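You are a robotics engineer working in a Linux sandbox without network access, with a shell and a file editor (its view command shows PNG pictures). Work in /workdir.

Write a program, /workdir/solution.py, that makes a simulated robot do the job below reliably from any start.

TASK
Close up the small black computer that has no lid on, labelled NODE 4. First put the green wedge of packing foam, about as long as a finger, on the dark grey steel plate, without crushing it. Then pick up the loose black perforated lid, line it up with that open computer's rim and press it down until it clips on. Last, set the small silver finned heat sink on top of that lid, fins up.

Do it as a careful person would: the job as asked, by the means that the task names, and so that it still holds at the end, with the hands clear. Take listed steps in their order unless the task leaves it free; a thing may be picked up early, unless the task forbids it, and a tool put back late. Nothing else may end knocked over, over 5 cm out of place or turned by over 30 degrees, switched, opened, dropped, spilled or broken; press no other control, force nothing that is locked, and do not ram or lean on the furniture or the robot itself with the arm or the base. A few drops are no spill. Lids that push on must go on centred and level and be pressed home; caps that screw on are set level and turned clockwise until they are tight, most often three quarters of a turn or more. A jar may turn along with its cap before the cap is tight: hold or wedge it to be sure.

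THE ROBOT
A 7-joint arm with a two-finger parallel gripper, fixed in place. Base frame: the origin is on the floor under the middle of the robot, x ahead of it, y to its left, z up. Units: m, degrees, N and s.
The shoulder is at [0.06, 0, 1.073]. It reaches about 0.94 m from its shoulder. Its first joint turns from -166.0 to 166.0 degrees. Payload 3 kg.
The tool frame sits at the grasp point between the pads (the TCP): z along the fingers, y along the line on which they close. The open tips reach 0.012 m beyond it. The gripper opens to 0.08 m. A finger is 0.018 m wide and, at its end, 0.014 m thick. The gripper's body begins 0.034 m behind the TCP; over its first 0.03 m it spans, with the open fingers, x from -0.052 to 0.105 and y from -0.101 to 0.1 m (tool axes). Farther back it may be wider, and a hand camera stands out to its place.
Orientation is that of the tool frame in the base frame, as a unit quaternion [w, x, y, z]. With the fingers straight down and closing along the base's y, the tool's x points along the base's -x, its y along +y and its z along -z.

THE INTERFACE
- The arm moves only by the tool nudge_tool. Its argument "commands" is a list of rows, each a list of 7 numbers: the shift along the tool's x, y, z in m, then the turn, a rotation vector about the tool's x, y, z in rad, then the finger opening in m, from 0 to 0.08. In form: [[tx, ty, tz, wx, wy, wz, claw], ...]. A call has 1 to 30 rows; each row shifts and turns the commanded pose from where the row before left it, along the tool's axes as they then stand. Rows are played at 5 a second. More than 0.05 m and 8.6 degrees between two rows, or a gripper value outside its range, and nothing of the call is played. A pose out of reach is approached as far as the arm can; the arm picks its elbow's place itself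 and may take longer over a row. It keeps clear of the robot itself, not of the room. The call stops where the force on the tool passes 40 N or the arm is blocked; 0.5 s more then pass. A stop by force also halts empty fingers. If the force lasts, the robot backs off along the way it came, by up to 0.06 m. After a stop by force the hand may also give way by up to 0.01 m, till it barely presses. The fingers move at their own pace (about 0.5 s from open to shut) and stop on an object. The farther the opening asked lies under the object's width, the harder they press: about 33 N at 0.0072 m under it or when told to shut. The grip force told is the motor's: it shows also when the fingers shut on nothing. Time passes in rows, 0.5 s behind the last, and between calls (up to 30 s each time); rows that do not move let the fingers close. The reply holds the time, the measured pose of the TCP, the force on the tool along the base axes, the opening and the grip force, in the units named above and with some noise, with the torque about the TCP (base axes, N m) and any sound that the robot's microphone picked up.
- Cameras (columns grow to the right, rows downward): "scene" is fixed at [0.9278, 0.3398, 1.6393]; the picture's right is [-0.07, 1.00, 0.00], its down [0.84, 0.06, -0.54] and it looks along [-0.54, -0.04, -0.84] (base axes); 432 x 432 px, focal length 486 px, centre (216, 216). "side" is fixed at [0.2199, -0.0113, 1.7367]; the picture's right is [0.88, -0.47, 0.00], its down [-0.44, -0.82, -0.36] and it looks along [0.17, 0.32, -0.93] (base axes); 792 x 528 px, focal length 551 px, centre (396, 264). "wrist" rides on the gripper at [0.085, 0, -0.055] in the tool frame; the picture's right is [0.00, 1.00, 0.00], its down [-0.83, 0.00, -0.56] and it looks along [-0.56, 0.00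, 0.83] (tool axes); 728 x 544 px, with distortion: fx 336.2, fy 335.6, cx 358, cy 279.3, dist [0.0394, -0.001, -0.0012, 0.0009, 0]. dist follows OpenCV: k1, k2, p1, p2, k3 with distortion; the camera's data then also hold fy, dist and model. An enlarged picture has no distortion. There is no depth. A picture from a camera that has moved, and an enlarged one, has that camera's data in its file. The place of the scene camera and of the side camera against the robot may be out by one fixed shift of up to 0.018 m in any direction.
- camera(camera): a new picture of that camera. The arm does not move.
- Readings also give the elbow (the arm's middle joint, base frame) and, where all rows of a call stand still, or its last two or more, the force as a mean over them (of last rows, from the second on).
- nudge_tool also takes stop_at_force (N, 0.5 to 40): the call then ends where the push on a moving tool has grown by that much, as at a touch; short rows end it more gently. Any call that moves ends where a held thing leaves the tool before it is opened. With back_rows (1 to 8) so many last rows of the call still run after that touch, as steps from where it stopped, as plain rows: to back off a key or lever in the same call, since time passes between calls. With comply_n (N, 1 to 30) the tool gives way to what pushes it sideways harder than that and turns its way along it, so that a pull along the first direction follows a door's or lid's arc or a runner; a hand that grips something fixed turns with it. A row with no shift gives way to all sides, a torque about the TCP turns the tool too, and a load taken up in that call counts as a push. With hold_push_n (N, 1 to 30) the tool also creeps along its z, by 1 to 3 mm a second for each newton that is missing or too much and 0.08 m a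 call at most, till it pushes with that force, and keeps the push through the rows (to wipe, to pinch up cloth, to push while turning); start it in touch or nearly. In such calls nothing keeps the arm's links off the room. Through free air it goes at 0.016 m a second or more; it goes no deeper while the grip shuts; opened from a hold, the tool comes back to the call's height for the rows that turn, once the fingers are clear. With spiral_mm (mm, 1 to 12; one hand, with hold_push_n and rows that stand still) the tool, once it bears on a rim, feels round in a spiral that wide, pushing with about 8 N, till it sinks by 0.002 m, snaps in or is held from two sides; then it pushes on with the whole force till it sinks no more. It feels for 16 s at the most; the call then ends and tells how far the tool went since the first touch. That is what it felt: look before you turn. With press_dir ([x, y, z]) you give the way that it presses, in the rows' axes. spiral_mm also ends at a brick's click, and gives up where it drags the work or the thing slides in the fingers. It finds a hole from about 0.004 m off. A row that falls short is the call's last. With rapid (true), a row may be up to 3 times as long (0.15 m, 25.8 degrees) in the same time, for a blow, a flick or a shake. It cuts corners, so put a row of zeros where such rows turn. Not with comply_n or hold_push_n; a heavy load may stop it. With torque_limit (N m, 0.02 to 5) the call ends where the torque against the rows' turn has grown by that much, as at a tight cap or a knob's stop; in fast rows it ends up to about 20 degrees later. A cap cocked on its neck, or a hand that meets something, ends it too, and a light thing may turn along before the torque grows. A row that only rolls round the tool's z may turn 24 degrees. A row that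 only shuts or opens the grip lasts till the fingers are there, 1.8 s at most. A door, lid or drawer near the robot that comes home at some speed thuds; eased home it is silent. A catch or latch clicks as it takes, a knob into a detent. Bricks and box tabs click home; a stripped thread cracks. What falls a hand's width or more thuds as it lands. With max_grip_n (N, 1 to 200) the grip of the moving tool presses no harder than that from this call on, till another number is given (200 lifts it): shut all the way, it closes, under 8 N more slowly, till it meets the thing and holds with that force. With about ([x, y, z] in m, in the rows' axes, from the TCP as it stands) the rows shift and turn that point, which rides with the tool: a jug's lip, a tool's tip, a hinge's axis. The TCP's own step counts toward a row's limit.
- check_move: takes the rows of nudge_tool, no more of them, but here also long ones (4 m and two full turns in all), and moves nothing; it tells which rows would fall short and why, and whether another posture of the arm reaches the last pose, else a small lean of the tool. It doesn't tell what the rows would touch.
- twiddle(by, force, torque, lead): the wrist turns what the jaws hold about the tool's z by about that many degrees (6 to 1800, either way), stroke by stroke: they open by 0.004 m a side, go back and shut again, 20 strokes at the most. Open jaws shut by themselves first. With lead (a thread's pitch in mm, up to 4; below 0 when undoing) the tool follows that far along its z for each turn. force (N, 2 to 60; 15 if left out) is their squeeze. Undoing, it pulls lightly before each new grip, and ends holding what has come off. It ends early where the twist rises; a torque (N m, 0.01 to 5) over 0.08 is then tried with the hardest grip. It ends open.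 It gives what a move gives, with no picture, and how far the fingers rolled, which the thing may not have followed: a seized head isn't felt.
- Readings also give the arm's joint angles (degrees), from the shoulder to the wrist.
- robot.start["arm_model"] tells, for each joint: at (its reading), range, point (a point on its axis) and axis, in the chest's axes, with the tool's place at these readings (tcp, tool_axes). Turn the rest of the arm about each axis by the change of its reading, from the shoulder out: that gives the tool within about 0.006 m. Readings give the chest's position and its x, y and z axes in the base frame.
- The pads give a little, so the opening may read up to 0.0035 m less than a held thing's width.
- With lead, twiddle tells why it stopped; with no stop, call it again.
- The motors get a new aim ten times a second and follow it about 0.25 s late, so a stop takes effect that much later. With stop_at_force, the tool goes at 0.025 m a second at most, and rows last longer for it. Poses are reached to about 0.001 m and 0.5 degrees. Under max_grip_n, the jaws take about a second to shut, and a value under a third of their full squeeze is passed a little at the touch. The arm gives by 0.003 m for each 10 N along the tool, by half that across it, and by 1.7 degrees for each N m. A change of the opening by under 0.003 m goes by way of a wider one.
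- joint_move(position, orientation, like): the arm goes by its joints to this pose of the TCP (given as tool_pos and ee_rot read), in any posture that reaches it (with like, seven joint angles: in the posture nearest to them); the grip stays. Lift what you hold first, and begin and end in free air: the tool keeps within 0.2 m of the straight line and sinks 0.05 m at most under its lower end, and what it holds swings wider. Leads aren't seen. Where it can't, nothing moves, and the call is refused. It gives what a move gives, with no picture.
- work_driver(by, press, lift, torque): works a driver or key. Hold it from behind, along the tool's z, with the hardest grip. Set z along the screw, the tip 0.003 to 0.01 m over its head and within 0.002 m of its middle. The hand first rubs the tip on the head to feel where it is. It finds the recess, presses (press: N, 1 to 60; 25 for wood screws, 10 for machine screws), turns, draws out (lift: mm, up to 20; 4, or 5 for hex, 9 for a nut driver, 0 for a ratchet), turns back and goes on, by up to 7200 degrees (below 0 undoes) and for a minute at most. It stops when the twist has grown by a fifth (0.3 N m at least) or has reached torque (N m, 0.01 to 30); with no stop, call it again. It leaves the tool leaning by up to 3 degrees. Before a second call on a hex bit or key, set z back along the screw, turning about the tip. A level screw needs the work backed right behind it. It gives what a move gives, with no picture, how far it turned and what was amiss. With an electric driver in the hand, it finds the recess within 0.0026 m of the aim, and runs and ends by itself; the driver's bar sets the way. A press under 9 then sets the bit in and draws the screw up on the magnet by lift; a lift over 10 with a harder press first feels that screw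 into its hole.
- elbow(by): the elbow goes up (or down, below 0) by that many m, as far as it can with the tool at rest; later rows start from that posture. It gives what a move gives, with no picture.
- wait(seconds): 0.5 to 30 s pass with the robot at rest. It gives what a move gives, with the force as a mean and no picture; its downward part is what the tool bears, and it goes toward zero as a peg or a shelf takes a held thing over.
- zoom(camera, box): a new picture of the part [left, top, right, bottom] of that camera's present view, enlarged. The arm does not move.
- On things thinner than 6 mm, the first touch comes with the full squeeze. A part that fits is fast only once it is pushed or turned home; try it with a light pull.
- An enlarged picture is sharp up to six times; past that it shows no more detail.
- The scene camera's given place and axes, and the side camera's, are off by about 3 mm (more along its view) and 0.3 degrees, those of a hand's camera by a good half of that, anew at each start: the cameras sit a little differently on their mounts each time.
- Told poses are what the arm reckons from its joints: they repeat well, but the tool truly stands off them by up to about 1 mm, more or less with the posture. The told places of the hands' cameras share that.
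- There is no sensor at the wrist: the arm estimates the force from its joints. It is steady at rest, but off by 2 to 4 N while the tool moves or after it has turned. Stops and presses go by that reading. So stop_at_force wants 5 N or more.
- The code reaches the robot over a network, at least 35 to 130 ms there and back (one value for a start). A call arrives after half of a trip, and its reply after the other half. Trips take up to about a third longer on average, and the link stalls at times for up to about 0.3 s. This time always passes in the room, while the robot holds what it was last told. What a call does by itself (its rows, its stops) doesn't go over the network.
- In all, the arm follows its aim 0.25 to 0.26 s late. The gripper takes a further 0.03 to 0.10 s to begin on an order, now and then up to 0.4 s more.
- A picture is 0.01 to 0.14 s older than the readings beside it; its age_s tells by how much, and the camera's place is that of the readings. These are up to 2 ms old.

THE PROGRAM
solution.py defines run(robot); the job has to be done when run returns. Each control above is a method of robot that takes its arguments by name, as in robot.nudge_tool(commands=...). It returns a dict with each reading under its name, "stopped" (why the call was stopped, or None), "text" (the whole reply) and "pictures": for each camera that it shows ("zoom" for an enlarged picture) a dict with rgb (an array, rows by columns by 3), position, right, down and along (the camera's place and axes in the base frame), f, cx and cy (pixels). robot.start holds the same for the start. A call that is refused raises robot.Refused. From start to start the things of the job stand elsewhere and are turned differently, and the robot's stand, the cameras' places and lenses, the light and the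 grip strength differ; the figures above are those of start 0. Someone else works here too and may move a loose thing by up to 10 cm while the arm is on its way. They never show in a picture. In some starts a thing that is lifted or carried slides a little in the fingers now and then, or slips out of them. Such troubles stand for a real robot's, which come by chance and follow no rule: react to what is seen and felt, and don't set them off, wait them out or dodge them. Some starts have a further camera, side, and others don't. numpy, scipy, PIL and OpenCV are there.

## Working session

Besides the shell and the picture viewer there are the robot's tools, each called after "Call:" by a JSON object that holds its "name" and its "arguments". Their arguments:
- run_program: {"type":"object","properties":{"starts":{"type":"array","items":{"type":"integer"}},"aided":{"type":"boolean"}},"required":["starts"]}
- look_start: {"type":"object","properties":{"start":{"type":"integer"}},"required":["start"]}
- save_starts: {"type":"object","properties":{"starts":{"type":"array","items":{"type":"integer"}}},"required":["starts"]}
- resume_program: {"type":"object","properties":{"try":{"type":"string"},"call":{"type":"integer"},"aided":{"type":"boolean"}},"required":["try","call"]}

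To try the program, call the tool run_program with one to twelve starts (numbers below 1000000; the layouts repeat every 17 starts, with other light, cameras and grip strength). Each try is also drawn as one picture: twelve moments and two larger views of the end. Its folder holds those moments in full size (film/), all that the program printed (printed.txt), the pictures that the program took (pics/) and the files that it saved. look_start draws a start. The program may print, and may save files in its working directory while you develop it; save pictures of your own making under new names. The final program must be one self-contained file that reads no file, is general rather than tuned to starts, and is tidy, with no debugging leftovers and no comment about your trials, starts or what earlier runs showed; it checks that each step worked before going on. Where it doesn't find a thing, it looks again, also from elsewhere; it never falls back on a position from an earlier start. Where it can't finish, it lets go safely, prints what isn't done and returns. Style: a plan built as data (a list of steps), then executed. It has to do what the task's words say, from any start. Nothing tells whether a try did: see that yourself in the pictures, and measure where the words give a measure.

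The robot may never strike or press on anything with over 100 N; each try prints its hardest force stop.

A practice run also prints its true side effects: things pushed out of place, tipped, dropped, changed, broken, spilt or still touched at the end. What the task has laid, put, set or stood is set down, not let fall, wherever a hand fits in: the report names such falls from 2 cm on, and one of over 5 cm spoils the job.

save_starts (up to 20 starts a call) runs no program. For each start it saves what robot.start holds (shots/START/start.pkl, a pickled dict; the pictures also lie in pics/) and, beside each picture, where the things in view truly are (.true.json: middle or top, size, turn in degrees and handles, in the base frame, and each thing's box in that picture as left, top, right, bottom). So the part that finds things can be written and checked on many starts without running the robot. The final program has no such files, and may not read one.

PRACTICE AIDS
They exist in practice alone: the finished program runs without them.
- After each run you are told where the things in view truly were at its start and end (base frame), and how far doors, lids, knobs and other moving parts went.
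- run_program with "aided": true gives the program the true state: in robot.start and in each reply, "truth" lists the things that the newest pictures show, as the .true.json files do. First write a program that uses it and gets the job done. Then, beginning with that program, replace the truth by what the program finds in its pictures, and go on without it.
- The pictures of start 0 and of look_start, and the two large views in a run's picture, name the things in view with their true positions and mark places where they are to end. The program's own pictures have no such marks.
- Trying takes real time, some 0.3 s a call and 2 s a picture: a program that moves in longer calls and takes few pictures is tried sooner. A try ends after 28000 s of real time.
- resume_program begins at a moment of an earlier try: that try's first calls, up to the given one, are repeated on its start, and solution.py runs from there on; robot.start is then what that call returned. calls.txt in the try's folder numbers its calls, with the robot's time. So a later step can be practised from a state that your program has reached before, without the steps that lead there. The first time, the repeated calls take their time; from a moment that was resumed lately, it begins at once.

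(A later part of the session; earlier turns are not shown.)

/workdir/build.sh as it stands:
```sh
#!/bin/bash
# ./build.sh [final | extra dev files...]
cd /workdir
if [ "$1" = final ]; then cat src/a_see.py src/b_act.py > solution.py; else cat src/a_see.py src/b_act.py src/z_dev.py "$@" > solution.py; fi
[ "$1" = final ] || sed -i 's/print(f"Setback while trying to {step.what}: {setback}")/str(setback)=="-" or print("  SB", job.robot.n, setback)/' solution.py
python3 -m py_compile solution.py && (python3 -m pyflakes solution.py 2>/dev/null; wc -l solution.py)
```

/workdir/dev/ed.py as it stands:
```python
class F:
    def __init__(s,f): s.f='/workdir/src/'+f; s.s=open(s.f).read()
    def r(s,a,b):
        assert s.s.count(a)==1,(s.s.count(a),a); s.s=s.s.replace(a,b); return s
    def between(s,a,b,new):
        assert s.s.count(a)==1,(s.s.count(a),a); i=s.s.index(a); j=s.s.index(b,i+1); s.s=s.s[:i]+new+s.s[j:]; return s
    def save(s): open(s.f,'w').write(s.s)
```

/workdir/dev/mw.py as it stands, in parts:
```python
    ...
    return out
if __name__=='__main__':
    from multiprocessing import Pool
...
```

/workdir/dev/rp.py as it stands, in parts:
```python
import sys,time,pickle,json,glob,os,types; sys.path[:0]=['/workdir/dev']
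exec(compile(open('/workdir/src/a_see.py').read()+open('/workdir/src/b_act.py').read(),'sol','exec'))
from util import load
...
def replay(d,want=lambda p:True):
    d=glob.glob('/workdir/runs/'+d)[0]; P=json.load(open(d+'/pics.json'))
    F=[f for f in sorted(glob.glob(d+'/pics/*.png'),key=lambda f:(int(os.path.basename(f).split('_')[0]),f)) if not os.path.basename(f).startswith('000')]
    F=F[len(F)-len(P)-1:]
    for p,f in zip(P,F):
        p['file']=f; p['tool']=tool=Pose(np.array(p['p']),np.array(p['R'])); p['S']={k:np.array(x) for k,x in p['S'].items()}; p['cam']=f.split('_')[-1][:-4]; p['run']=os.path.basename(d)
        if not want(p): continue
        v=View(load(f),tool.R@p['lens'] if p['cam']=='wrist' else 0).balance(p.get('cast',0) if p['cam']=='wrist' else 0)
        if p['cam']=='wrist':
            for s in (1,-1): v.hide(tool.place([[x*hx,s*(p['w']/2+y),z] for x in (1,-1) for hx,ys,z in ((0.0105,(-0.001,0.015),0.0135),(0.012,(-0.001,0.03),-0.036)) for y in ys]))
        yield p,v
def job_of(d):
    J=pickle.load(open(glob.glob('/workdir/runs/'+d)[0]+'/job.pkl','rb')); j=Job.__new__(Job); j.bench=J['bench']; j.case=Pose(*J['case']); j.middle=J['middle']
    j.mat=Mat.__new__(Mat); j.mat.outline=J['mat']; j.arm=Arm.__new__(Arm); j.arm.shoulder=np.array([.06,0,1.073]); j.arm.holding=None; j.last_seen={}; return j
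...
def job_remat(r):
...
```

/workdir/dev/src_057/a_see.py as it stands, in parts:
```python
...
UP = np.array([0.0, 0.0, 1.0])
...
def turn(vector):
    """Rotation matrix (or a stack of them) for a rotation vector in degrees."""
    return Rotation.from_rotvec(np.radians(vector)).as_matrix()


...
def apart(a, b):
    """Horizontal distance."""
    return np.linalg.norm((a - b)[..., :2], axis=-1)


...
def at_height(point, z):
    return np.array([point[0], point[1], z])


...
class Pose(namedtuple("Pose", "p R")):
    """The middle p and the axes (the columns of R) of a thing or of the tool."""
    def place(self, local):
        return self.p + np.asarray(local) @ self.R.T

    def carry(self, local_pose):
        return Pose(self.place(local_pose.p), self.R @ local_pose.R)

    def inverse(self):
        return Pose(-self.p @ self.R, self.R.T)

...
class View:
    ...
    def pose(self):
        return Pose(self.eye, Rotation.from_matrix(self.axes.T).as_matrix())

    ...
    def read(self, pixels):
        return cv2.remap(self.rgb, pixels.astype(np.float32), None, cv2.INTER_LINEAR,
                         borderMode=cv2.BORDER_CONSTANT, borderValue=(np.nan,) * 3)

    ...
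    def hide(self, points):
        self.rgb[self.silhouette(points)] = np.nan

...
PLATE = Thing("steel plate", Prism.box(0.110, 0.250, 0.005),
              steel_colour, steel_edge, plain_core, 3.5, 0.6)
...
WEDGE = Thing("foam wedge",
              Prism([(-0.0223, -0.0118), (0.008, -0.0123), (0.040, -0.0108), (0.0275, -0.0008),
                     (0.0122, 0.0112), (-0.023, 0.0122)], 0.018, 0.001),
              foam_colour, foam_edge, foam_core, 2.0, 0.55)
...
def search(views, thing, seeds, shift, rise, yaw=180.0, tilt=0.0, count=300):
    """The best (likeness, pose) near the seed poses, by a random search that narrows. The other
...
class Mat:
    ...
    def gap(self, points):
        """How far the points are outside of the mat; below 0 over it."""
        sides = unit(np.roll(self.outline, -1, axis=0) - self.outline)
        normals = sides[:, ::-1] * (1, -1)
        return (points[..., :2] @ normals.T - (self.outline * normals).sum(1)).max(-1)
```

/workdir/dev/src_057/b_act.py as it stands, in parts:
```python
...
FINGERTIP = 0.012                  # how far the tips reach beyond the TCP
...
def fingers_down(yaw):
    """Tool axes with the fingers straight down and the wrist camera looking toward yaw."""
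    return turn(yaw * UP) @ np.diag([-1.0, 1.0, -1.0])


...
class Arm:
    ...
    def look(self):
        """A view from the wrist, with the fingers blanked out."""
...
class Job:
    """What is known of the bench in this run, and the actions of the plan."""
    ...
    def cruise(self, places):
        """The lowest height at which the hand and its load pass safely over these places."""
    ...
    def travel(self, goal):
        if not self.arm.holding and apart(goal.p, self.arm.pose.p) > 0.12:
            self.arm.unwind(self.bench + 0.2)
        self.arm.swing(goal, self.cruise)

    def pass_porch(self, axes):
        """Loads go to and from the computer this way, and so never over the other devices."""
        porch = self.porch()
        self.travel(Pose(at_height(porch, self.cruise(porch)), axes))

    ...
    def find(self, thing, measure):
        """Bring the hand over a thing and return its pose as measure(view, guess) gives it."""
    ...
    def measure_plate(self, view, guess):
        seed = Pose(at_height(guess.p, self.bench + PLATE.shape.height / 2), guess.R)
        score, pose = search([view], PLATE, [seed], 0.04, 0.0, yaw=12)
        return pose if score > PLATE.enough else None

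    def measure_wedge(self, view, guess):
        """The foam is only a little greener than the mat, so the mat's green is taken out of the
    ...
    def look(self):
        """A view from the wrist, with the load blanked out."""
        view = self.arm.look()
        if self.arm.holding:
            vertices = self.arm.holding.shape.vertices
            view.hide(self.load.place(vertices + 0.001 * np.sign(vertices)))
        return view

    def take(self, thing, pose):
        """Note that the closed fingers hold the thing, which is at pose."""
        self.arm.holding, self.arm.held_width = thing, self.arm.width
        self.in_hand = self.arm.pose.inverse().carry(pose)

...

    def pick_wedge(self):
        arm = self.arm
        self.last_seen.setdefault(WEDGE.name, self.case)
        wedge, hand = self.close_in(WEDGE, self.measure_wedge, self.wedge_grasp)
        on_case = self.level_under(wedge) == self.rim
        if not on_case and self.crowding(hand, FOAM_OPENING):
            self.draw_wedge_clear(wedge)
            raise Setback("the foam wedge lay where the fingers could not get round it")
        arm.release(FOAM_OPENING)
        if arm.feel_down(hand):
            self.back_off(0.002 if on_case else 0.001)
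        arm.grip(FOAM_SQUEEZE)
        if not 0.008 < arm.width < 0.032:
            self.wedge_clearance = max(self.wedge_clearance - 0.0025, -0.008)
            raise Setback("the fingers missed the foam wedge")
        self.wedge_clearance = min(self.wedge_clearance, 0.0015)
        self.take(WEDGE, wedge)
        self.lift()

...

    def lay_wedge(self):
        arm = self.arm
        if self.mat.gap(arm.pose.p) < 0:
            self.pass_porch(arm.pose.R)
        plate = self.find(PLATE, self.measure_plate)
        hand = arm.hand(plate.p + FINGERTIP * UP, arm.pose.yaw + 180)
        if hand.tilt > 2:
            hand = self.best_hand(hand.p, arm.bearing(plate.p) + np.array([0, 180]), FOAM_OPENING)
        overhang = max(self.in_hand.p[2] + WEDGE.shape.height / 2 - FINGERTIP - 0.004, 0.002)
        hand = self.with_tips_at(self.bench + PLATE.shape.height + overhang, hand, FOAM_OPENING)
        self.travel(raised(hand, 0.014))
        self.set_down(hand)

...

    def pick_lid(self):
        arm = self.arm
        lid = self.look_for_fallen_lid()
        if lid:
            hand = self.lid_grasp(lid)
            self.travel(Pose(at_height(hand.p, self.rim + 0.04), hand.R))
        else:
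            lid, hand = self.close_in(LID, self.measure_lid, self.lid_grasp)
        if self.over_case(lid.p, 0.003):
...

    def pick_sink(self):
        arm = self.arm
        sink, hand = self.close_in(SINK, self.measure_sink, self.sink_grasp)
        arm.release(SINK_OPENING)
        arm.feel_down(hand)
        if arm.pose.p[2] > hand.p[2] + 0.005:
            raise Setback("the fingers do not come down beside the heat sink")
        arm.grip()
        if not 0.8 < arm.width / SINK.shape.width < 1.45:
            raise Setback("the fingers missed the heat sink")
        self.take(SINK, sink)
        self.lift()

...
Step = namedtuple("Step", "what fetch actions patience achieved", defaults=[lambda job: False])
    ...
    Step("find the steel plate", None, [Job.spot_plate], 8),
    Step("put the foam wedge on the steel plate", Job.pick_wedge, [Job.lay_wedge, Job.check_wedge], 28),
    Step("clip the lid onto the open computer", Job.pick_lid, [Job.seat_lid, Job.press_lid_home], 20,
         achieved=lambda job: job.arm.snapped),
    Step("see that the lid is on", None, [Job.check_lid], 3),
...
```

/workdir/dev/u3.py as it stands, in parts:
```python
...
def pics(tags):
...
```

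Call:
{"name": "resume_program", "arguments": {"try": "057_start611", "call": 42, "aided": true}}

```text
start 611: the program ran to its end; ended at 66 s after 4 calls; force stops 0; side effects: foam wedge is still touched; picture: runs/060_start611/film.png
truly, at the start (base frame, m): foam wedge middle [0.535, 0.591, 0.835], turned -46.0 degrees; steel plate middle [0.542, 0.123, 0.782], turned 42.0 degrees; studded computer middle [0.55, 0.596, 0.817], turned 132.0 degrees; heat sink middle [0.173, 0.393, 0.785], turned -114.0 degrees; black computer lid middle [0.375, 0.375, 0.782], turned -45.0 degrees; router power plug middle [0.468, 0.624, 0.813], turned -47.0 degrees; mini router middle [0.484, 0.663, 0.817], turned -47.0 degrees; node 3 power button middle [0.447, 0.684, 0.82], slid to -0.0 (shut 0.0, open 0.001); adapter lead plug middle [0.604, 0.599, 0.813], turned 132.0 degrees; memory card middle [0.457, 0.701, 0.809], turned -137.0 degrees; black computer lid middle [0.428, 0.732, 0.831], turned 133.0 degrees; studded computer middle [0.428, 0.732, 0.817], turned 133.0 degrees; adapter lead plug middle [0.567, 0.689, 0.813], turned -47.0 degrees; adapter lead plug middle [0.482, 0.736, 0.813], turned 133.0 degrees; clear computer lid middle [0.614, 0.703, 0.828], turned -47.0 degrees; node 2 cooling fan middle [0.608, 0.709, 0.823], turned to -0.0 degrees (shut 0.0, open 360.0)
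truly, at the end (base frame, m): foam wedge middle [0.548, 0.123, 0.844], turned -170.0 degrees; steel plate middle [0.542, 0.123, 0.782], turned 42.0 degrees; studded computer middle [0.55, 0.596, 0.817], turned 132.0 degrees; heat sink middle [0.173, 0.393, 0.785], turned -114.0 degrees; black computer lid middle [0.375, 0.375, 0.782], turned -45.0 degrees; foam crumb middle [0.591, 0.382, 0.781], turned -94.0 degrees; torn card scrap middle [0.751, 0.462, 0.783], its own corners [[0.72, 0.485, 0.783], [0.729, 0.432, 0.791], [0.784, 0.445, 0.786], [0.774, 0.496, 0.784]], 100% lying open
truly, parts that move: node 3 power button slides from 0 (shut) to 1 (open) mm: -0 at the start, -0 to -0 on the way, -0 at the end; node 2 cooling fan turns from 0 (shut) to 360 (open) degrees: -0 at the start, -0 to -0 on the way, -0 at the end
start 65.3 [0.542, 0.1256, 0.8476] [0.0, -0.364, 0.931, -0.001] 0.0215 1.3 None None [([0.548, 0.123, 0.844], -171.0, 0)]
wrist None None None None None None None [([0.548, 0.123, 0.844], -171.0, 0)]
scene None None None None None None None [([0.548, 0.123, 0.844], -171.0, 0)]
side None None None None None None None [([0.548, 0.123, 0.844], -171.0, 0)]
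still 66.3 [0.5421, 0.126, 0.8477] [0.0, -0.365, 0.931, -0.001] 0.0211 0.9 None None [([0.548, 0.123, 0.844], -170.0, 0)]
```

Call:
{"name": "resume_program", "arguments": {"try": "057_start611", "call": 44, "aided": true}}

```text
start 611: the program ran to its end; ended at 68 s after 4 calls; force stops 0; side effects: foam wedge is still touched; picture: runs/061_start611/film.png
truly, at the start (base frame, m): foam wedge middle [0.535, 0.591, 0.835], turned -46.0 degrees; steel plate middle [0.542, 0.123, 0.782], turned 42.0 degrees; studded computer middle [0.55, 0.596, 0.817], turned 132.0 degrees; heat sink middle [0.173, 0.393, 0.785], turned -114.0 degrees; black computer lid middle [0.375, 0.375, 0.782], turned -45.0 degrees; router power plug middle [0.468, 0.624, 0.813], turned -47.0 degrees; mini router middle [0.484, 0.663, 0.817], turned -47.0 degrees; node 3 power button middle [0.447, 0.684, 0.82], slid to -0.0 (shut 0.0, open 0.001); adapter lead plug middle [0.604, 0.599, 0.813], turned 132.0 degrees; memory card middle [0.457, 0.701, 0.809], turned -137.0 degrees; black computer lid middle [0.428, 0.732, 0.831], turned 133.0 degrees; studded computer middle [0.428, 0.732, 0.817], turned 133.0 degrees; adapter lead plug middle [0.567, 0.689, 0.813], turned -47.0 degrees; adapter lead plug middle [0.482, 0.736, 0.813], turned 133.0 degrees; clear computer lid middle [0.614, 0.703, 0.828], turned -47.0 degrees; node 2 cooling fan middle [0.608, 0.709, 0.823], turned to -0.0 degrees (shut 0.0, open 360.0)
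truly, at the end (base frame, m): foam wedge middle [0.548, 0.121, 0.811], turned -170.0 degrees; steel plate middle [0.542, 0.123, 0.782], turned 42.0 degrees; studded computer middle [0.55, 0.596, 0.817], turned 132.0 degrees; heat sink middle [0.173, 0.393, 0.785], turned -114.0 degrees; black computer lid middle [0.375, 0.375, 0.782], turned -45.0 degrees; torn card scrap middle [0.751, 0.462, 0.783], its own corners [[0.72, 0.485, 0.783], [0.729, 0.432, 0.791], [0.784, 0.445, 0.786], [0.774, 0.496, 0.784]], 100% lying open
truly, parts that move: node 3 power button slides from 0 (shut) to 1 (open) mm: -0 at the start, -0 to -0 on the way, -0 at the end; node 2 cooling fan turns from 0 (shut) to 360 (open) degrees: -0 at the start, -0 to -0 on the way, -0 at the end
start 66.7 [0.5421, 0.1233, 0.8142] [0.0, -0.365, 0.931, -0.001] 0.0211 1.2 None None [([0.548, 0.121, 0.811], -170.0, 0)]
wrist None None None None None None None [([0.548, 0.121, 0.811], -170.0, 0)]
scene None None None None None None None [([0.548, 0.121, 0.811], -170.0, 0)]
side None None None None None None None [([0.548, 0.121, 0.811], -170.0, 0)]
still 67.7 [0.542, 0.1233, 0.8143] [0.0, -0.365, 0.931, -0.001] 0.0211 0.9 None None [([0.548, 0.121, 0.811], -170.0, 0)]
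```

```bash
cd /workdir; ls runs/060_start611/pics runs/057_start611/film; cat runs/057_start611/pics/052_wrist.json; echo; cat runs/060_start611/calls.txt | tail -8
```

```text
runs/057_start611/film:
00_0s.png
01_20s.png
02_55s.png
03_76s.png
04_98s.png
05_124s.png
06_150s.png
07_198s.png
08_225s.png
09_263s.png
10_303s.png
11_320s.png

runs/060_start611/pics:
055_wrist.json
055_wrist.png
056_scene.json
056_scene.png
057_side.json
057_side.png
{"position": [0.4798, 0.0681, 0.9023], "right": [-0.6784, 0.7348, -0.0006], "down": [0.6076, 0.5614, 0.5618], "along": [0.4132, 0.3807, -0.8272], "f": 336.2, "cx": 358.0, "cy": 279.3, "fy": 335.6, "dist": [0.0394, -0.001, -0.0012, 0.0009, 0], "model": "radial", "age_s": 0.08}
39 57.9 s nudge_tool
40 59.5 s nudge_tool
41 61.1 s nudge_tool
42 65.3 s nudge_tool
43 65.3 s camera
44 65.5 s camera
45 65.5 s camera
46 66.3 s nudge_tool
```

```bash
cd /workdir; cat > /tmp/s.py <<'E'
import glob,re,numpy as np
for f in sorted(glob.glob('runs/*/log.txt')):
    L=open(f).read().split('\n')
    for i,l in enumerate(L):
        if l.startswith('!!') and ('hold on the foam' in l or 'wedge slipped' in l or 'wedge has slipped' in l):
            prev=[x for x in L[:i] if x.startswith('  #') and ' w ' in x][-1]
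            nxt=[x for x in L[i:] if x.startswith('  #') and ' w ' in x][:3]
            p=np.array(eval(re.search(r'(\[[-0-9., ]+\]) F',prev).group(1)))
            Ws=[eval(m) for x in L[:i+8] for m in re.findall(r'W=(\[[^]]*\])',x)]
            w=lambda x:re.search(r' w ([0-9.]+ [0-9.]+)',x).group(1)
            print(f[5:17],prev.split()[0],'rows',prev.split()[3],'z%.3f'%p[2],'w',w(prev),'|',w(nxt[0]),'LEFT' if 'measured one' in prev else '', ('d%.0f z%.3f t%.0f'%(1000*np.linalg.norm(np.array(Ws[-1][:2])-p[:2]),Ws[-1][2],Ws[-1][4]) if Ws else ''))
E
python3 /tmp/s.py; python3 -c "
from PIL import Image
import numpy as np
ims=[np.array(Image.open(f).convert('RGB')) for f in ('runs/057_start611/pics/052_wrist.png','runs/060_start611/pics/055_wrist.png')]
Image.fromarray(np.hstack(ims)).save('pics/a.png')"
```

```text
012_start0/l #25 rows 4 z0.844 w 0.0215 6.7 | 0.08 0.0 LEFT d9 z0.835 t12
012_start0/l #47 rows 6 z0.806 w 0.0207 0.5 | 0.08 0.0 LEFT d8 z0.794 t0
012_start0/l #63 rows 8 z0.801 w 0.0234 0.1 | 0.0796 0.1 LEFT d8 z0.794 t0
016_start0/l #41 rows 5 z0.801 w 0.0195 1.7 | 0.0195 1.8 LEFT d18 z0.843 t1
016_start1/l #21 rows 4 z0.856 w 0.0279 0.0 | 0.0196 0.1 LEFT d20 z0.831 t16
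016_start1/l #23 rows 3 z0.877 w 0.0196 0.1 | 0.0345 0.0 LEFT d19 z0.831 t16
016_start1/l #34 rows 4 z0.860 w 0.0196 2.9 | 0.0196 2.7 LEFT d198 z0.825 t8
016_start1/l #53 rows 5 z0.811 w 0.018 0.1 | 0.0328 0.1 LEFT d25 z0.802 t90
016_start1/l #80 rows 5 z0.844 w 0.0214 0.0 | 0.0364 0.0  d10 z0.794 t0
016_start2/l #33 rows 3 z0.870 w 0.0196 1.9 | 0.0196 2.2 LEFT d172 z0.823 t12
016_start4/l #21 rows 4 z0.860 w 0.0196 2.5 | 0.0196 2.9 LEFT d190 z0.824 t16
016_start5/l #38 rows 5 z0.837 w 0.0198 1.8 | 0.0346 0.0 LEFT d8 z0.794 t0
016_start5/l #49 rows 5 z0.838 w 0.0195 1.5 | 0.0195 0.8 LEFT d14 z0.841 t0
016_start5/l #64 rows 5 z0.838 w 0.0198 1.2 | 0.0346 0.0 LEFT d7 z0.794 t0
016_start9/l #34 rows 4 z0.870 w 0.0244 0.0 | 0.0393 0.1 LEFT d12 z0.831 t51
016_start9/l #74 rows 4 z0.879 w 0.0129 0.1 | 0.0278 0.0  d2 z0.830 t38
016_start9/l #85 rows 6 z0.891 w 0.0193 0.1 | 0.0343 0.0  d3 z0.830 t39
016_start9/l #103 rows 4 z0.878 w 0.0133 0.1 | 0.0283 0.2  d14 z0.830 t46
017_start1/l #27 rows 18 z0.849 w 0.0122 0.0 | 0.0122 0.0 LEFT d14 z0.794 t0
017_start1/l #45 rows 5 z0.831 w 0.0192 0.0 | 0.0192 0.2 LEFT d6 z0.794 t0
017_start1/l #63 rows 5 z0.809 w 0.0206 6.4 | 0.0201 3.4 LEFT d5 z0.793 t0
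017_start1/l #65 rows 4 z0.814 w 0.0189 0.1 | 0.019 0.3 LEFT d4 z0.794 t0
017_start1/l #84 rows 5 z0.816 w 0.0138 2.9 | 0.0139 6.7 LEFT d37 z0.833 t2
017_start11/ #23 rows 4 z0.866 w 0.0187 0.1 | 0.0187 0.1  d9 z0.831 t41
017_start11/ #41 rows 4 z0.874 w 0.0129 0.1 | 0.0129 0.2  d13 z0.831 t40
017_start11/ #60 rows 15 z0.850 w 0.0269 0.1 | 0.0269 0.7  d15 z0.840 t44
017_start15/ #23 rows 4 z0.865 w 0.0192 0.1 | 0.0192 0.2  d4 z0.835 t19
017_start15/ #43 rows 15 z0.841 w 0.0189 0.0 | 0.0189 0.0 LEFT d112 z0.789 t0
017_start15/ #63 rows 5 z0.834 w 0.0133 0.2 | 0.0133 0.1 LEFT d8 z0.789 t0
017_start15/ #82 rows 10 z0.848 w 0.0189 0.0 | 0.0189 0.0 LEFT d20 z0.794 t0
017_start15/ #103 rows 20 z0.982 w 0.0189 0.1 | 0.0189 0.0  d486 z0.794 t0
017_start15/ #132 rows 20 z0.895 w 0.0136 0.0 | 0.0136 0.1 LEFT d98 z0.789 t0
017_start15/ #149 rows 5 z0.809 w 0.0185 0.0 | 0.0185 0.2 LEFT d6 z0.789 t0
017_start15/ #152 rows 3 z0.828 w 0.0185 0.1 | 0.0185 0.0  d6 z0.789 t0
021_start11/ #23 rows 4 z0.866 w 0.0117 0.0 | 0.0 0.0 LEFT d5 z0.833 t42
035_start107 #25 rows 18 z0.841 w 0.0 32.4 | 0.0 32.7 LEFT d115 z0.789 t0
043_start207 #24 rows 8 z0.829 w 0.0 0.7 | 0.0 0.1 LEFT d24 z0.789 t0
044_start212 #27 rows 18 z0.844 w 0.0 17.5 | 0.0 17.6 LEFT d75 z0.789 t0
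045_start212 #29 rows 4 z0.816 w 0.0 6.5 | 0.0 7.0 LEFT d9 z0.794 t0
045_start230 #34 rows 30 z0.854 w 0.0 10.6 | 0.0 10.6 LEFT d107 z0.789 t0
047_start413 #208 rows 5 z0.843 w 0.008 0.1 | 0.0002 0.1  d27 z0.794 t0
048_start414 #99 rows 6 z0.847 w 0.0486 0.0 | 0.0365 0.1 LEFT d4 z0.814 t0
048_start414 #103 rows 3 z0.863 w 0.0 23.0 | 0.0 23.1  d5 z0.814 t0
048_start414 #103 rows 3 z0.863 w 0.0 23.0 | 0.0 23.1  d5 z0.814 t0
048_start414 #120 rows 6 z0.829 w 0.0 22.5 | 0.0 22.7  d92 z0.799 t43
052_start505 #26 rows 11 z0.854 w 0.0 0.2 | 0.0 0.7 LEFT d105 z0.794 t0
052_start506 #25 rows 30 z0.842 w 0.0 3.1 | 0.0 3.2 LEFT d113 z0.789 t0
052_start506 #43 rows 23 z0.836 w 0.0 0.1 | 0.0 0.0 LEFT d110 z0.789 t0
052_start506 #70 rows 21 z0.814 w 0.0 15.2 | 0.0 15.0 LEFT d23 z0.794 t0
053_start422 #23 rows 4 z0.861 w 0.0114 0.1 | 0.0 1.6 LEFT d8 z0.835 t14
053_start422 #98 rows 12 z0.847 w 0.0 0.2 | 0.0 0.1 LEFT d332 z0.789 t180
```

View /workdir/pics/a.png

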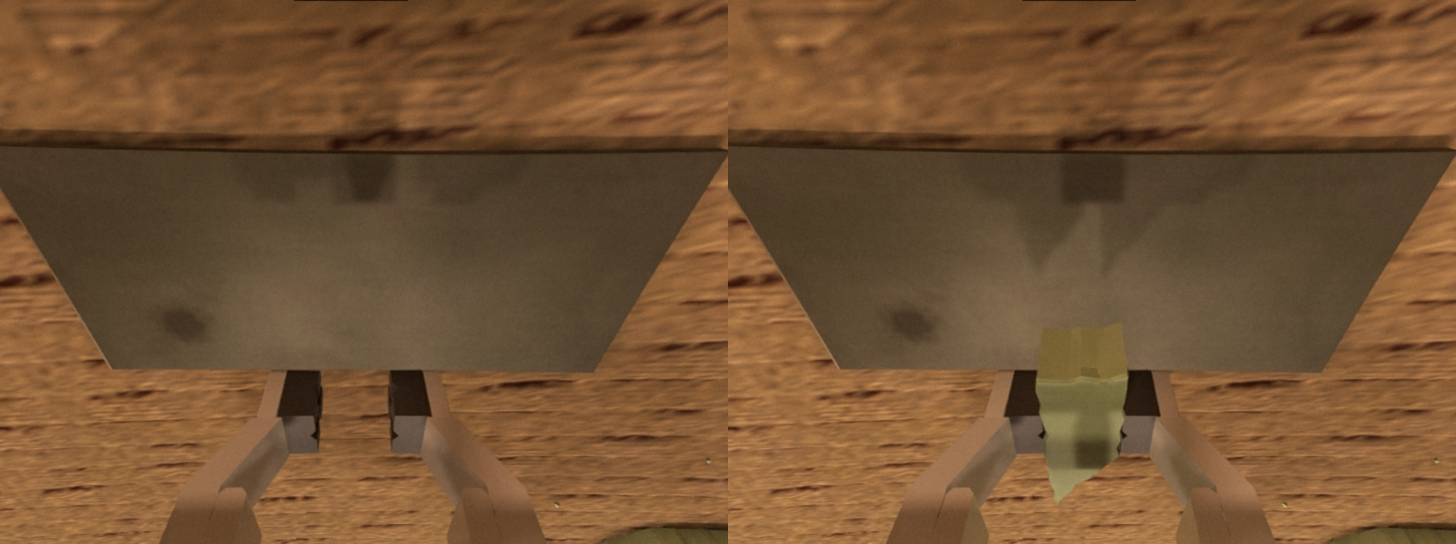

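```bash
cd /workdir; dev/lg 053_start422 | grep -A12 -m1 '#93 '; cat > solution.py <<'E'
import numpy as np
def run(robot):
    for f in (3,2,1.5,1,1,2,1.5):
        robot.nudge_tool(commands=[[0]*6+[0.042]]*2)
        out=[]
        r=robot.nudge_tool(commands=[[0]*7],max_grip_n=f); out.append((r['width'],r['gripper_force']))
        for rows in ([[0]*7]*3,[[0,0,-0.002,0,0,0,0]]*2,[[0]*7]*10,[[0]*7],[[0]*7],[[0,0,0.002,0,0,0,0]]*2):
            r=robot.nudge_tool(commands=rows); out.append((r['width'],r['gripper_force'],*([r['stopped'][:30]] if r['stopped'] else [])))
        print(f,r['clock'],*out)
E
```

```text
 #93 167.4 11 S6 [0.5334,0.332,0.803] F [-0.3,0.3,0.4] w 0.0413 0.0 
 #94 170.6 13 S6 [0.5332,0.3319,0.7916] F [-0.6,-1.0,3.0] w 0.0412 0.0 
 #95 173.1 1 {'max_grip_n': 3} [0.534,0.3318,0.7917] F [2.2,0.5,3.1] w 0.0199 0.7 W=[0.529,0.337,0.789,-60.0,179.0]
 #96 174.2 3 [0.534,0.3318,0.7917] F [0.8,-0.1,3.7] w 0.02 1.3 W=[0.529,0.337,0.789,-60.0,180.0]
 #97 176.0 6 [0.5335,0.332,0.8335] F [-0.3,-0.4,1.6] w 0.0201 1.3 W=[0.528,0.337,0.831,-60.0,180.0]
== lay_wedge
 #98 179.8 12 [0.4848,0.0225,0.8465] F [-1.0,0.4,0.5] w 0.0 0.2 LEFT W=[0.47,-0.309,0.789,-80.0,180.0]
!! Setback('the fingers lost their hold on the foam wedge')
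== recover
 #99 180.5 1 [0.4848,0.0225,0.8465] F [-0.9,0.4,0.7] w 0.0 0.1 
 #100 181.3 1 [0.4848,0.0225,0.8465] F [-0.8,0.5,0.6] w 0.0 0.3 
 #101 182.1 1 [0.4848,0.0225,0.8465] F [-0.6,0.6,0.7] w 0.0 0.2 
 #102 183.2 2 [0.4848,0.0225,0.8465] F [-0.9,0.6,0.7] w 0.015 0.1 
```

Call:
{"name": "resume_program", "arguments": {"try": "057_start611", "call": 38, "aided": true}}

```text
start 611: the program ran to its end; ended at 131 s after 56 calls; force stops 1, the hardest at 40 N; side effects: foam wedge is still touched; picture: runs/062_start611/film.png
truly, at the start (base frame, m): foam wedge middle [0.535, 0.591, 0.835], turned -46.0 degrees; steel plate middle [0.542, 0.123, 0.782], turned 42.0 degrees; studded computer middle [0.55, 0.596, 0.817], turned 132.0 degrees; heat sink middle [0.173, 0.393, 0.785], turned -114.0 degrees; black computer lid middle [0.375, 0.375, 0.782], turned -45.0 degrees; router power plug middle [0.468, 0.624, 0.813], turned -47.0 degrees; mini router middle [0.484, 0.663, 0.817], turned -47.0 degrees; node 3 power button middle [0.447, 0.684, 0.82], slid to -0.0 (shut 0.0, open 0.001); adapter lead plug middle [0.604, 0.599, 0.813], turned 132.0 degrees; memory card middle [0.457, 0.701, 0.809], turned -137.0 degrees; black computer lid middle [0.428, 0.732, 0.831], turned 133.0 degrees; studded computer middle [0.428, 0.732, 0.817], turned 133.0 degrees; adapter lead plug middle [0.567, 0.689, 0.813], turned -47.0 degrees; adapter lead plug middle [0.482, 0.736, 0.813], turned 133.0 degrees; clear computer lid middle [0.614, 0.703, 0.828], turned -47.0 degrees; node 2 cooling fan middle [0.608, 0.709, 0.823], turned to -0.0 degrees (shut 0.0, open 360.0)
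truly, at the end (base frame, m): foam wedge middle [0.438, 0.442, 0.789], turned -58.0 degrees; steel plate middle [0.542, 0.123, 0.782], turned 42.0 degrees; studded computer middle [0.55, 0.596, 0.817], turned 132.0 degrees; heat sink middle [0.173, 0.393, 0.785], turned -114.0 degrees; black computer lid middle [0.375, 0.375, 0.782], turned -45.0 degrees; foam crumb middle [0.491, 0.39, 0.781], turned -82.0 degrees; router power plug middle [0.468, 0.624, 0.813], turned -47.0 degrees; mini router middle [0.484, 0.663, 0.817], turned -47.0 degrees; adapter lead plug middle [0.604, 0.599, 0.813], turned 132.0 degrees; adapter lead plug middle [0.567, 0.689, 0.813], turned -47.0 degrees; black computer lid middle [0.428, 0.732, 0.831], turned 133.0 degrees; studded computer middle [0.428, 0.732, 0.817], turned 133.0 degrees; dark foam shaving middle [0.722, 0.539, 0.781], turned -45.0 degrees; adapter lead plug middle [0.483, 0.736, 0.813], turned 133.0 degrees; torn card scrap middle [0.751, 0.462, 0.783], its own corners [[0.72, 0.485, 0.783], [0.729, 0.432, 0.791], [0.784, 0.445, 0.786], [0.774, 0.496, 0.784]], 100% lying open; foam board middle [0.542, 0.732, 0.792], turned -45.0 degrees
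truly, parts that move: node 3 power button slides from 0 (shut) to 1 (open) mm: -0 at the start, -0 to -0 on the way, -0 at the end; node 2 cooling fan turns from 0 (shut) to 360 (open) degrees: -0 at the start, -0 to -0 on the way, -0 at the end
3 66.4 (0.023, 1.6) (0.023, 1.4) (0.0226, 1.4) (0.0226, 1.5) (0.0226, 1.3) (0.0226, 1.7) (0.023, 1.7)
2 77.3 (0.0226, 3.3) (0.0226, 3.2) (0.0222, 2.0) (0.0199, 1.1) (0.0199, 0.9) (0.0199, 1.1) (0.0203, 2.6)
1.5 88.3 (0.023, 2.9) (0.023, 3.2) (0.0226, 1.4) (0.0179, 1.6) (0.0183, 2.3) (0.0183, 2.0) (0.0183, 2.6)
1 98.8 (0.0328, 0.0) (0.023, 1.0) (0.0234, 1.8) (0.0234, 1.8) (0.0234, 1.9) (0.0234, 1.4) (0.023, 1.6)
1 110.0 (0.023, 0.7) (0.0211, 1.8) (0.0215, 1.9) (0.0215, 1.2) (0.0215, 2.4) (0.0215, 1.9) (0.0215, 1.7)
2 120.4 (0.0222, 3.0) (0.0218, 2.5) (0.0215, 1.0) (0.0191, 1.5) (0.0191, 1.9) (0.0191, 2.1) (0.0191, 2.1)
1.5 130.8 (0.0226, 10.4) (0.0215, 0.9) (0.0207, 1.3) (0.0207, 1.0) (0.0207, 1.1) (0.0207, 1.1) (0.0211, 1.4)
```

```bash
cd /workdir; cat > /tmp/s.py <<'E'
import glob,re,numpy as np
A=[]
for f in sorted(glob.glob('runs/0[3-5]*/log.txt')):
    L=open(f).read().split('\n'); n=0
    for i,l in enumerate(L):
        if l.startswith('== lay_wedge'):
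            prev=[x for x in L[:i] if x.startswith('  #') and ' w ' in x][-1]
            m=re.findall(r'W=(\[[^]]*\])',prev)
            if not m: continue
            W=np.array(eval(m[0])); p=np.array(eval(re.search(r'(\[[-0-9., ]+\]) F',prev).group(1)))
            if 45<W[4]<135: continue
            a=np.radians(W[3]+(214 if W[4]<90 else -214)); s=(W[:2]-p[:2])@[np.cos(a),np.sin(a)]*1000
            nxt=next((x for x in L[i+1:] if x[:2] in ('==','!!')),'')
            deep=W[2]-p[2]>-0.006; A.append((deep,s,1000*(W[2]-p[2]),W[4]))
            if 'hold on' in nxt: print(f[5:17],prev.split()[0],'deep' if deep else 'shallow','along %.1f dz %.1f'%(s,1000*(W[2]-p[2])),re.search(r' w ([0-9.]+ [0-9.]+)',prev).group(1))
A=np.array(A)
for d in (0,1): print(d,(A[:,0]==d).sum(),np.percentile(A[A[:,0]==d,1:],[5,50,95],axis=0).T.round(1).tolist())
E
python3 /tmp/s.py; cd dev; cat > /tmp/m.py <<'E'
from rp import *
import warnings; warnings.simplefilter('ignore')
for r in ('052_start501','052_start502','052_start503','052_start504'):
    j=job_remat(r)
    p,v=list(replay(r,lambda p:p['cam']=='wrist' and 'pick_wedge' in p['tag']))[1]
    q=j.measure_wedge(v,j.case); print(r,j.case.inverse().place(q.p)*1000,q.R[2],q.p[2]-j.rim)
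E
python3 - < /tmp/m.py
```

```text
035_start107 #23 shallow along 5.5 dz -7.7 0.0174 2.8
043_start207 #23 shallow along 3.3 dz -9.9 0.0166 3.8
044_start212 #25 shallow along 1.4 dz -11.9 0.0178 1.8
045_start212 #25 shallow along 5.6 dz -12.2 0.0186 2.9
045_start230 #25 shallow along 6.5 dz -7.9 0.0174 11.2
052_start505 #24 shallow along 2.6 dz -7.6 0.0209 0.3
052_start506 #23 shallow along 4.4 dz -10.5 0.0182 2.7
052_start506 #42 deep along 1.0 dz -4.7 0.0185 2.2
052_start506 #60 deep along 0.5 dz -5.1 0.0169 2.8
053_start422 #97 deep along 4.6 dz -2.5 0.0201 1.3
0 55 [[1.5, 4.9, 7.5], [-11.9, -8.6, -6.6], [2.4, 11.0, 13.3]]
1 11 [[0.6, 2.7, 4.8], [-5.0, -4.7, -2.8], [0.0, 0.0, 180.0]]
052_start501 [-6.8   9.2  32.15] [ 0.22 -0.96  0.17] 0.02039822599903296
052_start502 [-0.87 15.95 21.71] [-0.03 -0.05  1.  ] 0.009963192668379861
052_start503 [-0.95 16.23 20.77] [0.   0.03 1.  ] 0.00902219708773322
052_start504 [-0.95 17.05 19.  ] [0.09 0.09 0.99] 0.007253230990971082
```

```bash
cd /workdir/dev; cat > mp.py <<'E'
from rp import *
import warnings; warnings.simplefilter('ignore')
def rel(p): return abs((p['tool'].yaw-p['S']['P'][3]+90)%180-90)
def one(r):
    try: j=job_of(r)
    except Exception: return []
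    out=[]; seen=set()
    for p,v in replay(r,lambda p:p['cam']=='wrist' and 'P' in p['S'] and apart(p['tool'].p,p['S']['P'][:3])<0.05 and p['tool'].p[2]<0.9):
        k=(round(rel(p)/15),round(p['tool'].p[2]*50))
        if k in seen or (rel(p)<10 and len(sys.argv)<2): continue
        seen.add(k); P=p['S']['P']
        if p['hold']: v.hide(p['tool'].place(WEDGE.shape.vertices*1.1+(0,0,0.008)))
        s,q=search([v],PLATE,[Pose(at_height(P[:3]+(0.01,0.01,0),j.bench+0.0025),turn(P[3]*UP))],0.04,0.0,yaw=12)
        out.append((rel(p),r,p['n'],p['tool'].p[2],s,1000*apart(q.p,P[:3])))
    return out
if __name__=='__main__':
    from multiprocessing import Pool
    runs=[os.path.basename(d) for a in sys.argv[1:] or ['0[2-5]*'] for d in sorted(glob.glob('/workdir/runs/'+a)) if os.path.exists(d+'/pics.json')]
    with Pool(2) as P: R=sum(P.map(one,runs),[])
    print(*['%.0f %s #%d z%.3f s%.2f e%.0f'%x for x in sorted(R)],sep=' | ')
E
OMP_NUM_THREADS=1 python3 mp.py | sed 's/_start/_/g'
```

```text
10 024_11 #5 z0.870 s0.73 e1 | 12 023_11 #37 z0.871 s0.70 e51 | 13 047_411 #144 z0.835 s0.51 e1 | 13 045_212 #38 z0.837 s0.77 e1 | 15 052_501 #32 z0.866 s0.91 e1 | 15 045_246 #34 z0.866 s0.86 e2 | 15 045_212 #36 z0.880 s0.90 e1 | 15 045_212 #54 z0.865 s0.90 e1 | 35 022_11 #3 z0.869 s0.75 e3 | 37 055_421 #46 z0.862 s0.67 e28 | 39 052_512 #32 z0.862 s0.85 e1 | 48 055_421 #19 z0.871 s0.85 e2 | 48 054_421 #19 z0.873 s0.86 e2 | 49 046_404 #32 z0.865 s0.82 e1 | 49 053_421 #78 z0.865 s0.83 e2 | 49 054_421 #2 z0.864 s0.85 e2 | 49 055_421 #2 z0.864 s0.84 e2 | 50 052_506 #95 z0.863 s0.77 e3 | 50 052_506 #77 z0.880 s0.77 e2 | 54 055_421 #68 z0.862 s0.81 e2 | 55 025_11 #3 z0.870 s0.76 e2 | 55 023_11 #3 z0.870 s0.76 e1 | 55 024_11 #3 z0.870 s0.69 e1 | 55 052_506 #79 z0.840 s0.66 e2 | 82 023_11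 #35 z0.870 s0.63 e2 | 84 058_601 #32 z0.869 s0.76 e1 | 87 047_413 #143 z0.845 s0.55 e1 | 87 022_11 #5 z0.870 s0.79 e3 | 88 028_11 #12 z0.864 s0.69 e1 | 88 025_11 #19 z0.869 s0.75 e2 | 88 025_11 #35 z0.870 s0.72 e5 | 88 023_11 #11 z0.870 s0.78 e2 | 88 024_11 #19 z0.869 s0.67 e3 | 89 053_423 #55 z0.873 s0.86 e1 | 89 047_413 #97 z0.886 s0.62 e12 | 89 028_11 #4 z0.874 s0.74 e3 | 89 023_11 #19 z0.870 s0.69 e3 | 89 053_424 #122 z0.865 s0.74 e3 | 89 047_413 #189 z0.868 s0.51 e0 | 90 022_11 #41 z0.871 s0.77 e2 | 90 053_422 #130 z0.865 s0.79 e4
```

```bash
cd /workdir/dev && cat > /tmp/e.py <<'E'
from ed import F
F('b_act.py').between('''    def lay_wedge(self):''','''        hand = arm.hand(plate.p + FINGERTIP * UP''','''    def carry_wedge(self):
        """Squeezed foam that slips may shoot off lengthwise, so it travels in line with the bench."""
        def cost(hand):
            strain = max(arm.strain(hand), arm.strain(Pose(arm.pose.p, hand.R)))
            return 100 * (strain > 1) - hand.R[:, 0] @ arm.pose.R[:, 0]

        arm, guess = self.arm, self.last_seen[PLATE.name]
        point = at_height(guess.p, self.cruise(guess.p) + 0.02)
        hand = min((arm.hand(point, self.case.yaw + half) for half in (0, 180)), key=cost)
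        if self.mat.gap(arm.pose.p) < 0:
            self.pass_porch(hand.R)
        self.travel(hand)
        self.last_seen[PLATE.name] = self.measure_plate(self.look(), guess) or self.find(PLATE, self.measure_plate)

    def lay_wedge(self):
        arm, plate = self.arm, self.last_seen[PLATE.name]
''').r('''    Step("put the foam wedge on the steel plate", Job.pick_wedge, [Job.lay_wedge, Job.check_wedge], 28),
''','''    Step("put the foam wedge on the steel plate", Job.pick_wedge,
         [Job.carry_wedge, Job.lay_wedge, Job.check_wedge], 28),
''').save()
E
python3 - < /tmp/e.py; cat > /tmp/m.py <<'E'
from rp import *
import warnings; warnings.simplefilter('ignore')
from multiprocessing import Pool
def one(r):
    j=job_of(r); out=[]
    for p,v in list(replay(r,lambda p:p['cam']=='wrist' and 'P' in p['S'] and ('pick_lid' in p['tag'] or 'pick_sink' in p['tag'])))[:5]:
        for yaw in (0,90):
            s,q=search([v],PLATE,[Pose(at_height(p['tool'].p,j.bench+0.0025),turn((p['tool'].yaw+yaw)*UP))],0.04,0.0,yaw=12); out.append(s)
    return out
R=sum(map(one,[os.path.basename(d) for d in sorted(glob.glob('/workdir/runs/052*'))]),[])
print(len(R),np.sort(R)[-10:])
E
python3 - < /tmp/m.py; cd ..; cat runs/057_start601/calls.txt | awk '$4=="camera"{printf "%s:%s ",$1,$2}'; ls runs/057_start601/pics | grep png | tr '\n' ' '
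```

```text
120 [0.41 0.41 0.42 0.42 0.42 0.43 0.43 0.44 0.44 0.44]
2:2.7 4:5.0 5:7.3 7:10.8 9:12.2 11:13.5 12:13.9 14:15.7 16:18.3 26:37.0 34:45.7 36:48.6 46:68.0 52:79.8 53:81.6 55:85.1 57:87.0 64:97.5 73:109.8 75:113.3 82:124.3 84:125.5 85:125.6 95:138.2 96:138.4 106:150.4 107:150.5 117:162.8 118:163.0 128:175.2 129:175.3 145:198.4 146:198.8 149:202.1 151:205.5 166:227.8 168:231.1 178:246.6 183:253.6 000_scene.png 000_side.png 000_wrist.png 002_wrist.png 004_wrist.png 006_scene.png 008_wrist.png 010_wrist.png 013_wrist.png 014_scene.png 016_wrist.png 018_wrist.png 032_wrist.png 041_wrist.png 044_wrist.png 057_wrist.png 064_wrist.png 065_scene.png 067_wrist.png 070_wrist.png 078_wrist.png 089_wrist.png 092_wrist.png 100_wrist.png 102_wrist.png 103_wrist.png 115_wrist.png 116_wrist.png 128_wrist.png 129_wrist.png 140_wrist.png 141_wrist.png 152_wrist.png 153_wrist.png 171_wrist.png 172_scene.png 173_zoom.png 175_wrist.png 177_wrist.png 194_wrist.png 196_wrist.png 208_wrist.png 213_wrist.png 
```

```bash
cd /workdir/dev && cat > /tmp/e.py <<'E'
from ed import F
F('b_act.py').r('''    def measure_plate(self, view, guess):
''','''    def measure_plate(self, view, guess):
        """A close view may show only part of it, so a little less likeness will do."""
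''').r("score > PLATE.enough else","score > 0.9 * PLATE.enough else").save()
E
python3 - < /tmp/e.py; cd ..; python3 -c "
from PIL import Image
import numpy as np
d='runs/057_start601/pics/'
ims=[(255*(np.array(Image.open(d+f+'_wrist.png').convert('RGB').crop((130,190,590,544)))/255)**0.6).astype('uint8') for f in ('092','100','103','116','141','153')]
Image.fromarray(np.vstack([np.hstack(ims[:3]),np.hstack(ims[3:])])).save('pics/a.png')"
```

```text
(no output)
```

View /workdir/pics/a.png

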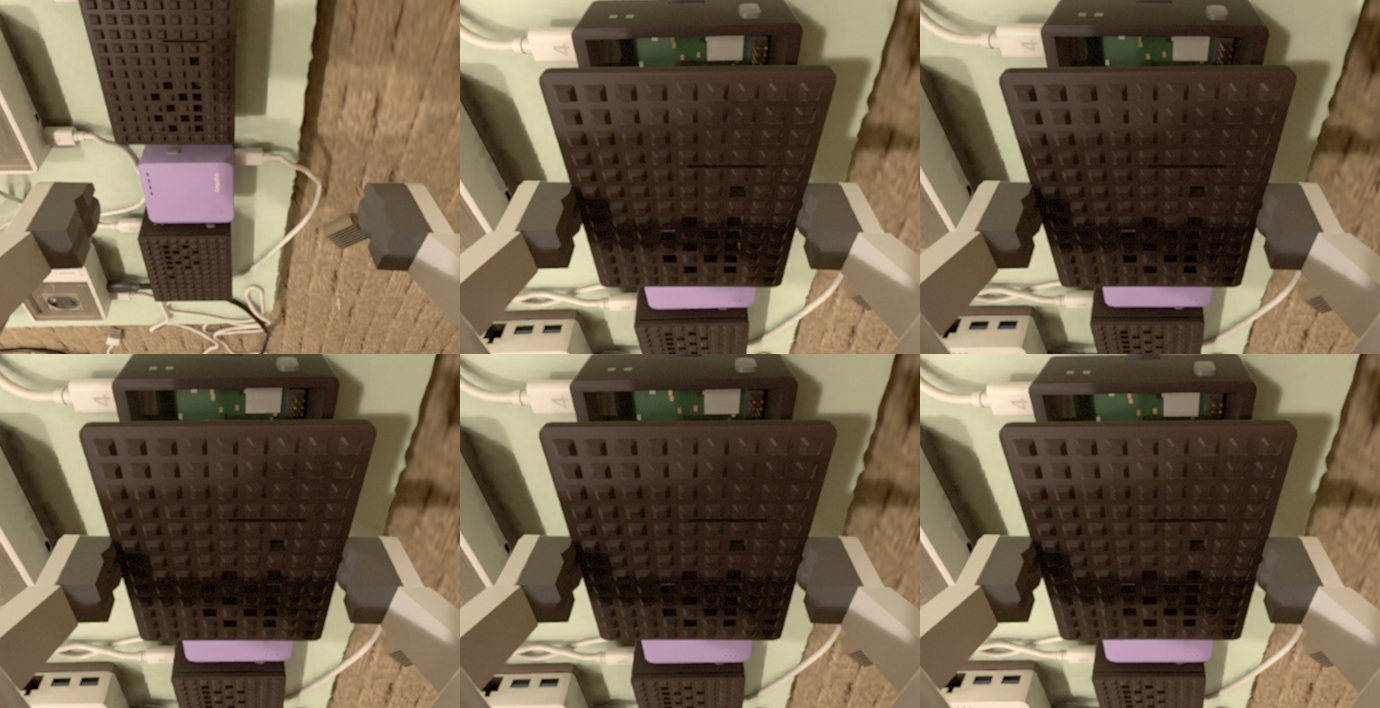

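```bash
cd /workdir; cat > dev/hold_lid.py <<'E'
def dev_job(s):
    s.arm.opening=0.0; s.take(LID, s.arm.pose.carry(Pose((FINGERTIP - LID.shape.height / 2) * UP, fingers_down(0).T)))
PLAN=PLAN[:1]
E
python3 dev/res.py 058_start601 50 4 dev/hold_lid.py
```

```text
1620 solution.py
```

Call:
{"name": "resume_program", "arguments": {"try": "057_start601", "call": 83, "aided": true}}

```text
start 601: the program ran to its end; ended at 203 s after 68 calls; force stops 0; side effects: none; picture: runs/063_start601/film.png
truly, at the start (base frame, m): foam wedge middle [0.696, 0.34, 0.835], turned -91.0 degrees; steel plate middle [0.335, 0.125, 0.782], turned 120.0 degrees; studded computer middle [0.71, 0.333, 0.817], turned 87.0 degrees; heat sink middle [0.584, 0.537, 0.785], turned -51.0 degrees; black computer lid middle [0.43, 0.3, 0.782], turned -90.0 degrees
truly, at the end (base frame, m): foam wedge middle [0.343, 0.121, 0.794], turned 172.0 degrees; steel plate middle [0.335, 0.125, 0.782], turned 120.0 degrees; studded computer middle [0.711, 0.331, 0.817], turned 87.0 degrees; heat sink middle [0.584, 0.537, 0.785], turned -51.0 degrees; black computer lid middle [0.711, 0.331, 0.831], turned -94.0 degrees; router power plug middle [0.673, 0.41, 0.813], turned -92.0 degrees; mini router middle [0.712, 0.427, 0.817], turned -92.0 degrees; torn card scrap middle [0.758, 0.096, 0.783], its own corners [[0.752, 0.134, 0.783], [0.721, 0.09, 0.791], [0.769, 0.061, 0.786], [0.798, 0.104, 0.784]], 100% lying open
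truly, parts that move: power strip switch turns from -11 (shut) to 11 (open) degrees: -11 at the start, -11 to -11 on the way, -11 at the end; node 2 cooling fan turns from 0 (shut) to 360 (open) degrees: -0 at the start, -0 to -0 on the way, -0 at the end; node 3 power button slides from 0 (shut) to 1 (open) mm: -0 at the start, -0 to -0 on the way, -0 at the end; node 4 power button slides from 0 (shut) to 1 (open) mm: -0 at the start, -0 to -0 on the way, -0 at the end
  SB 7 the lid did not go into the rim
  SB 19 the lid did not go into the rim
  SB 31 the lid did not go into the rim
  SB 42 the lid did not go into the rim
Done: the wedge is on the plate, the lid is clipped on and the heat sink stands on it.
clock 200.1 calls 63 bench 0.7805 lens [-0.4698 -0.3445 -0.6523]
```

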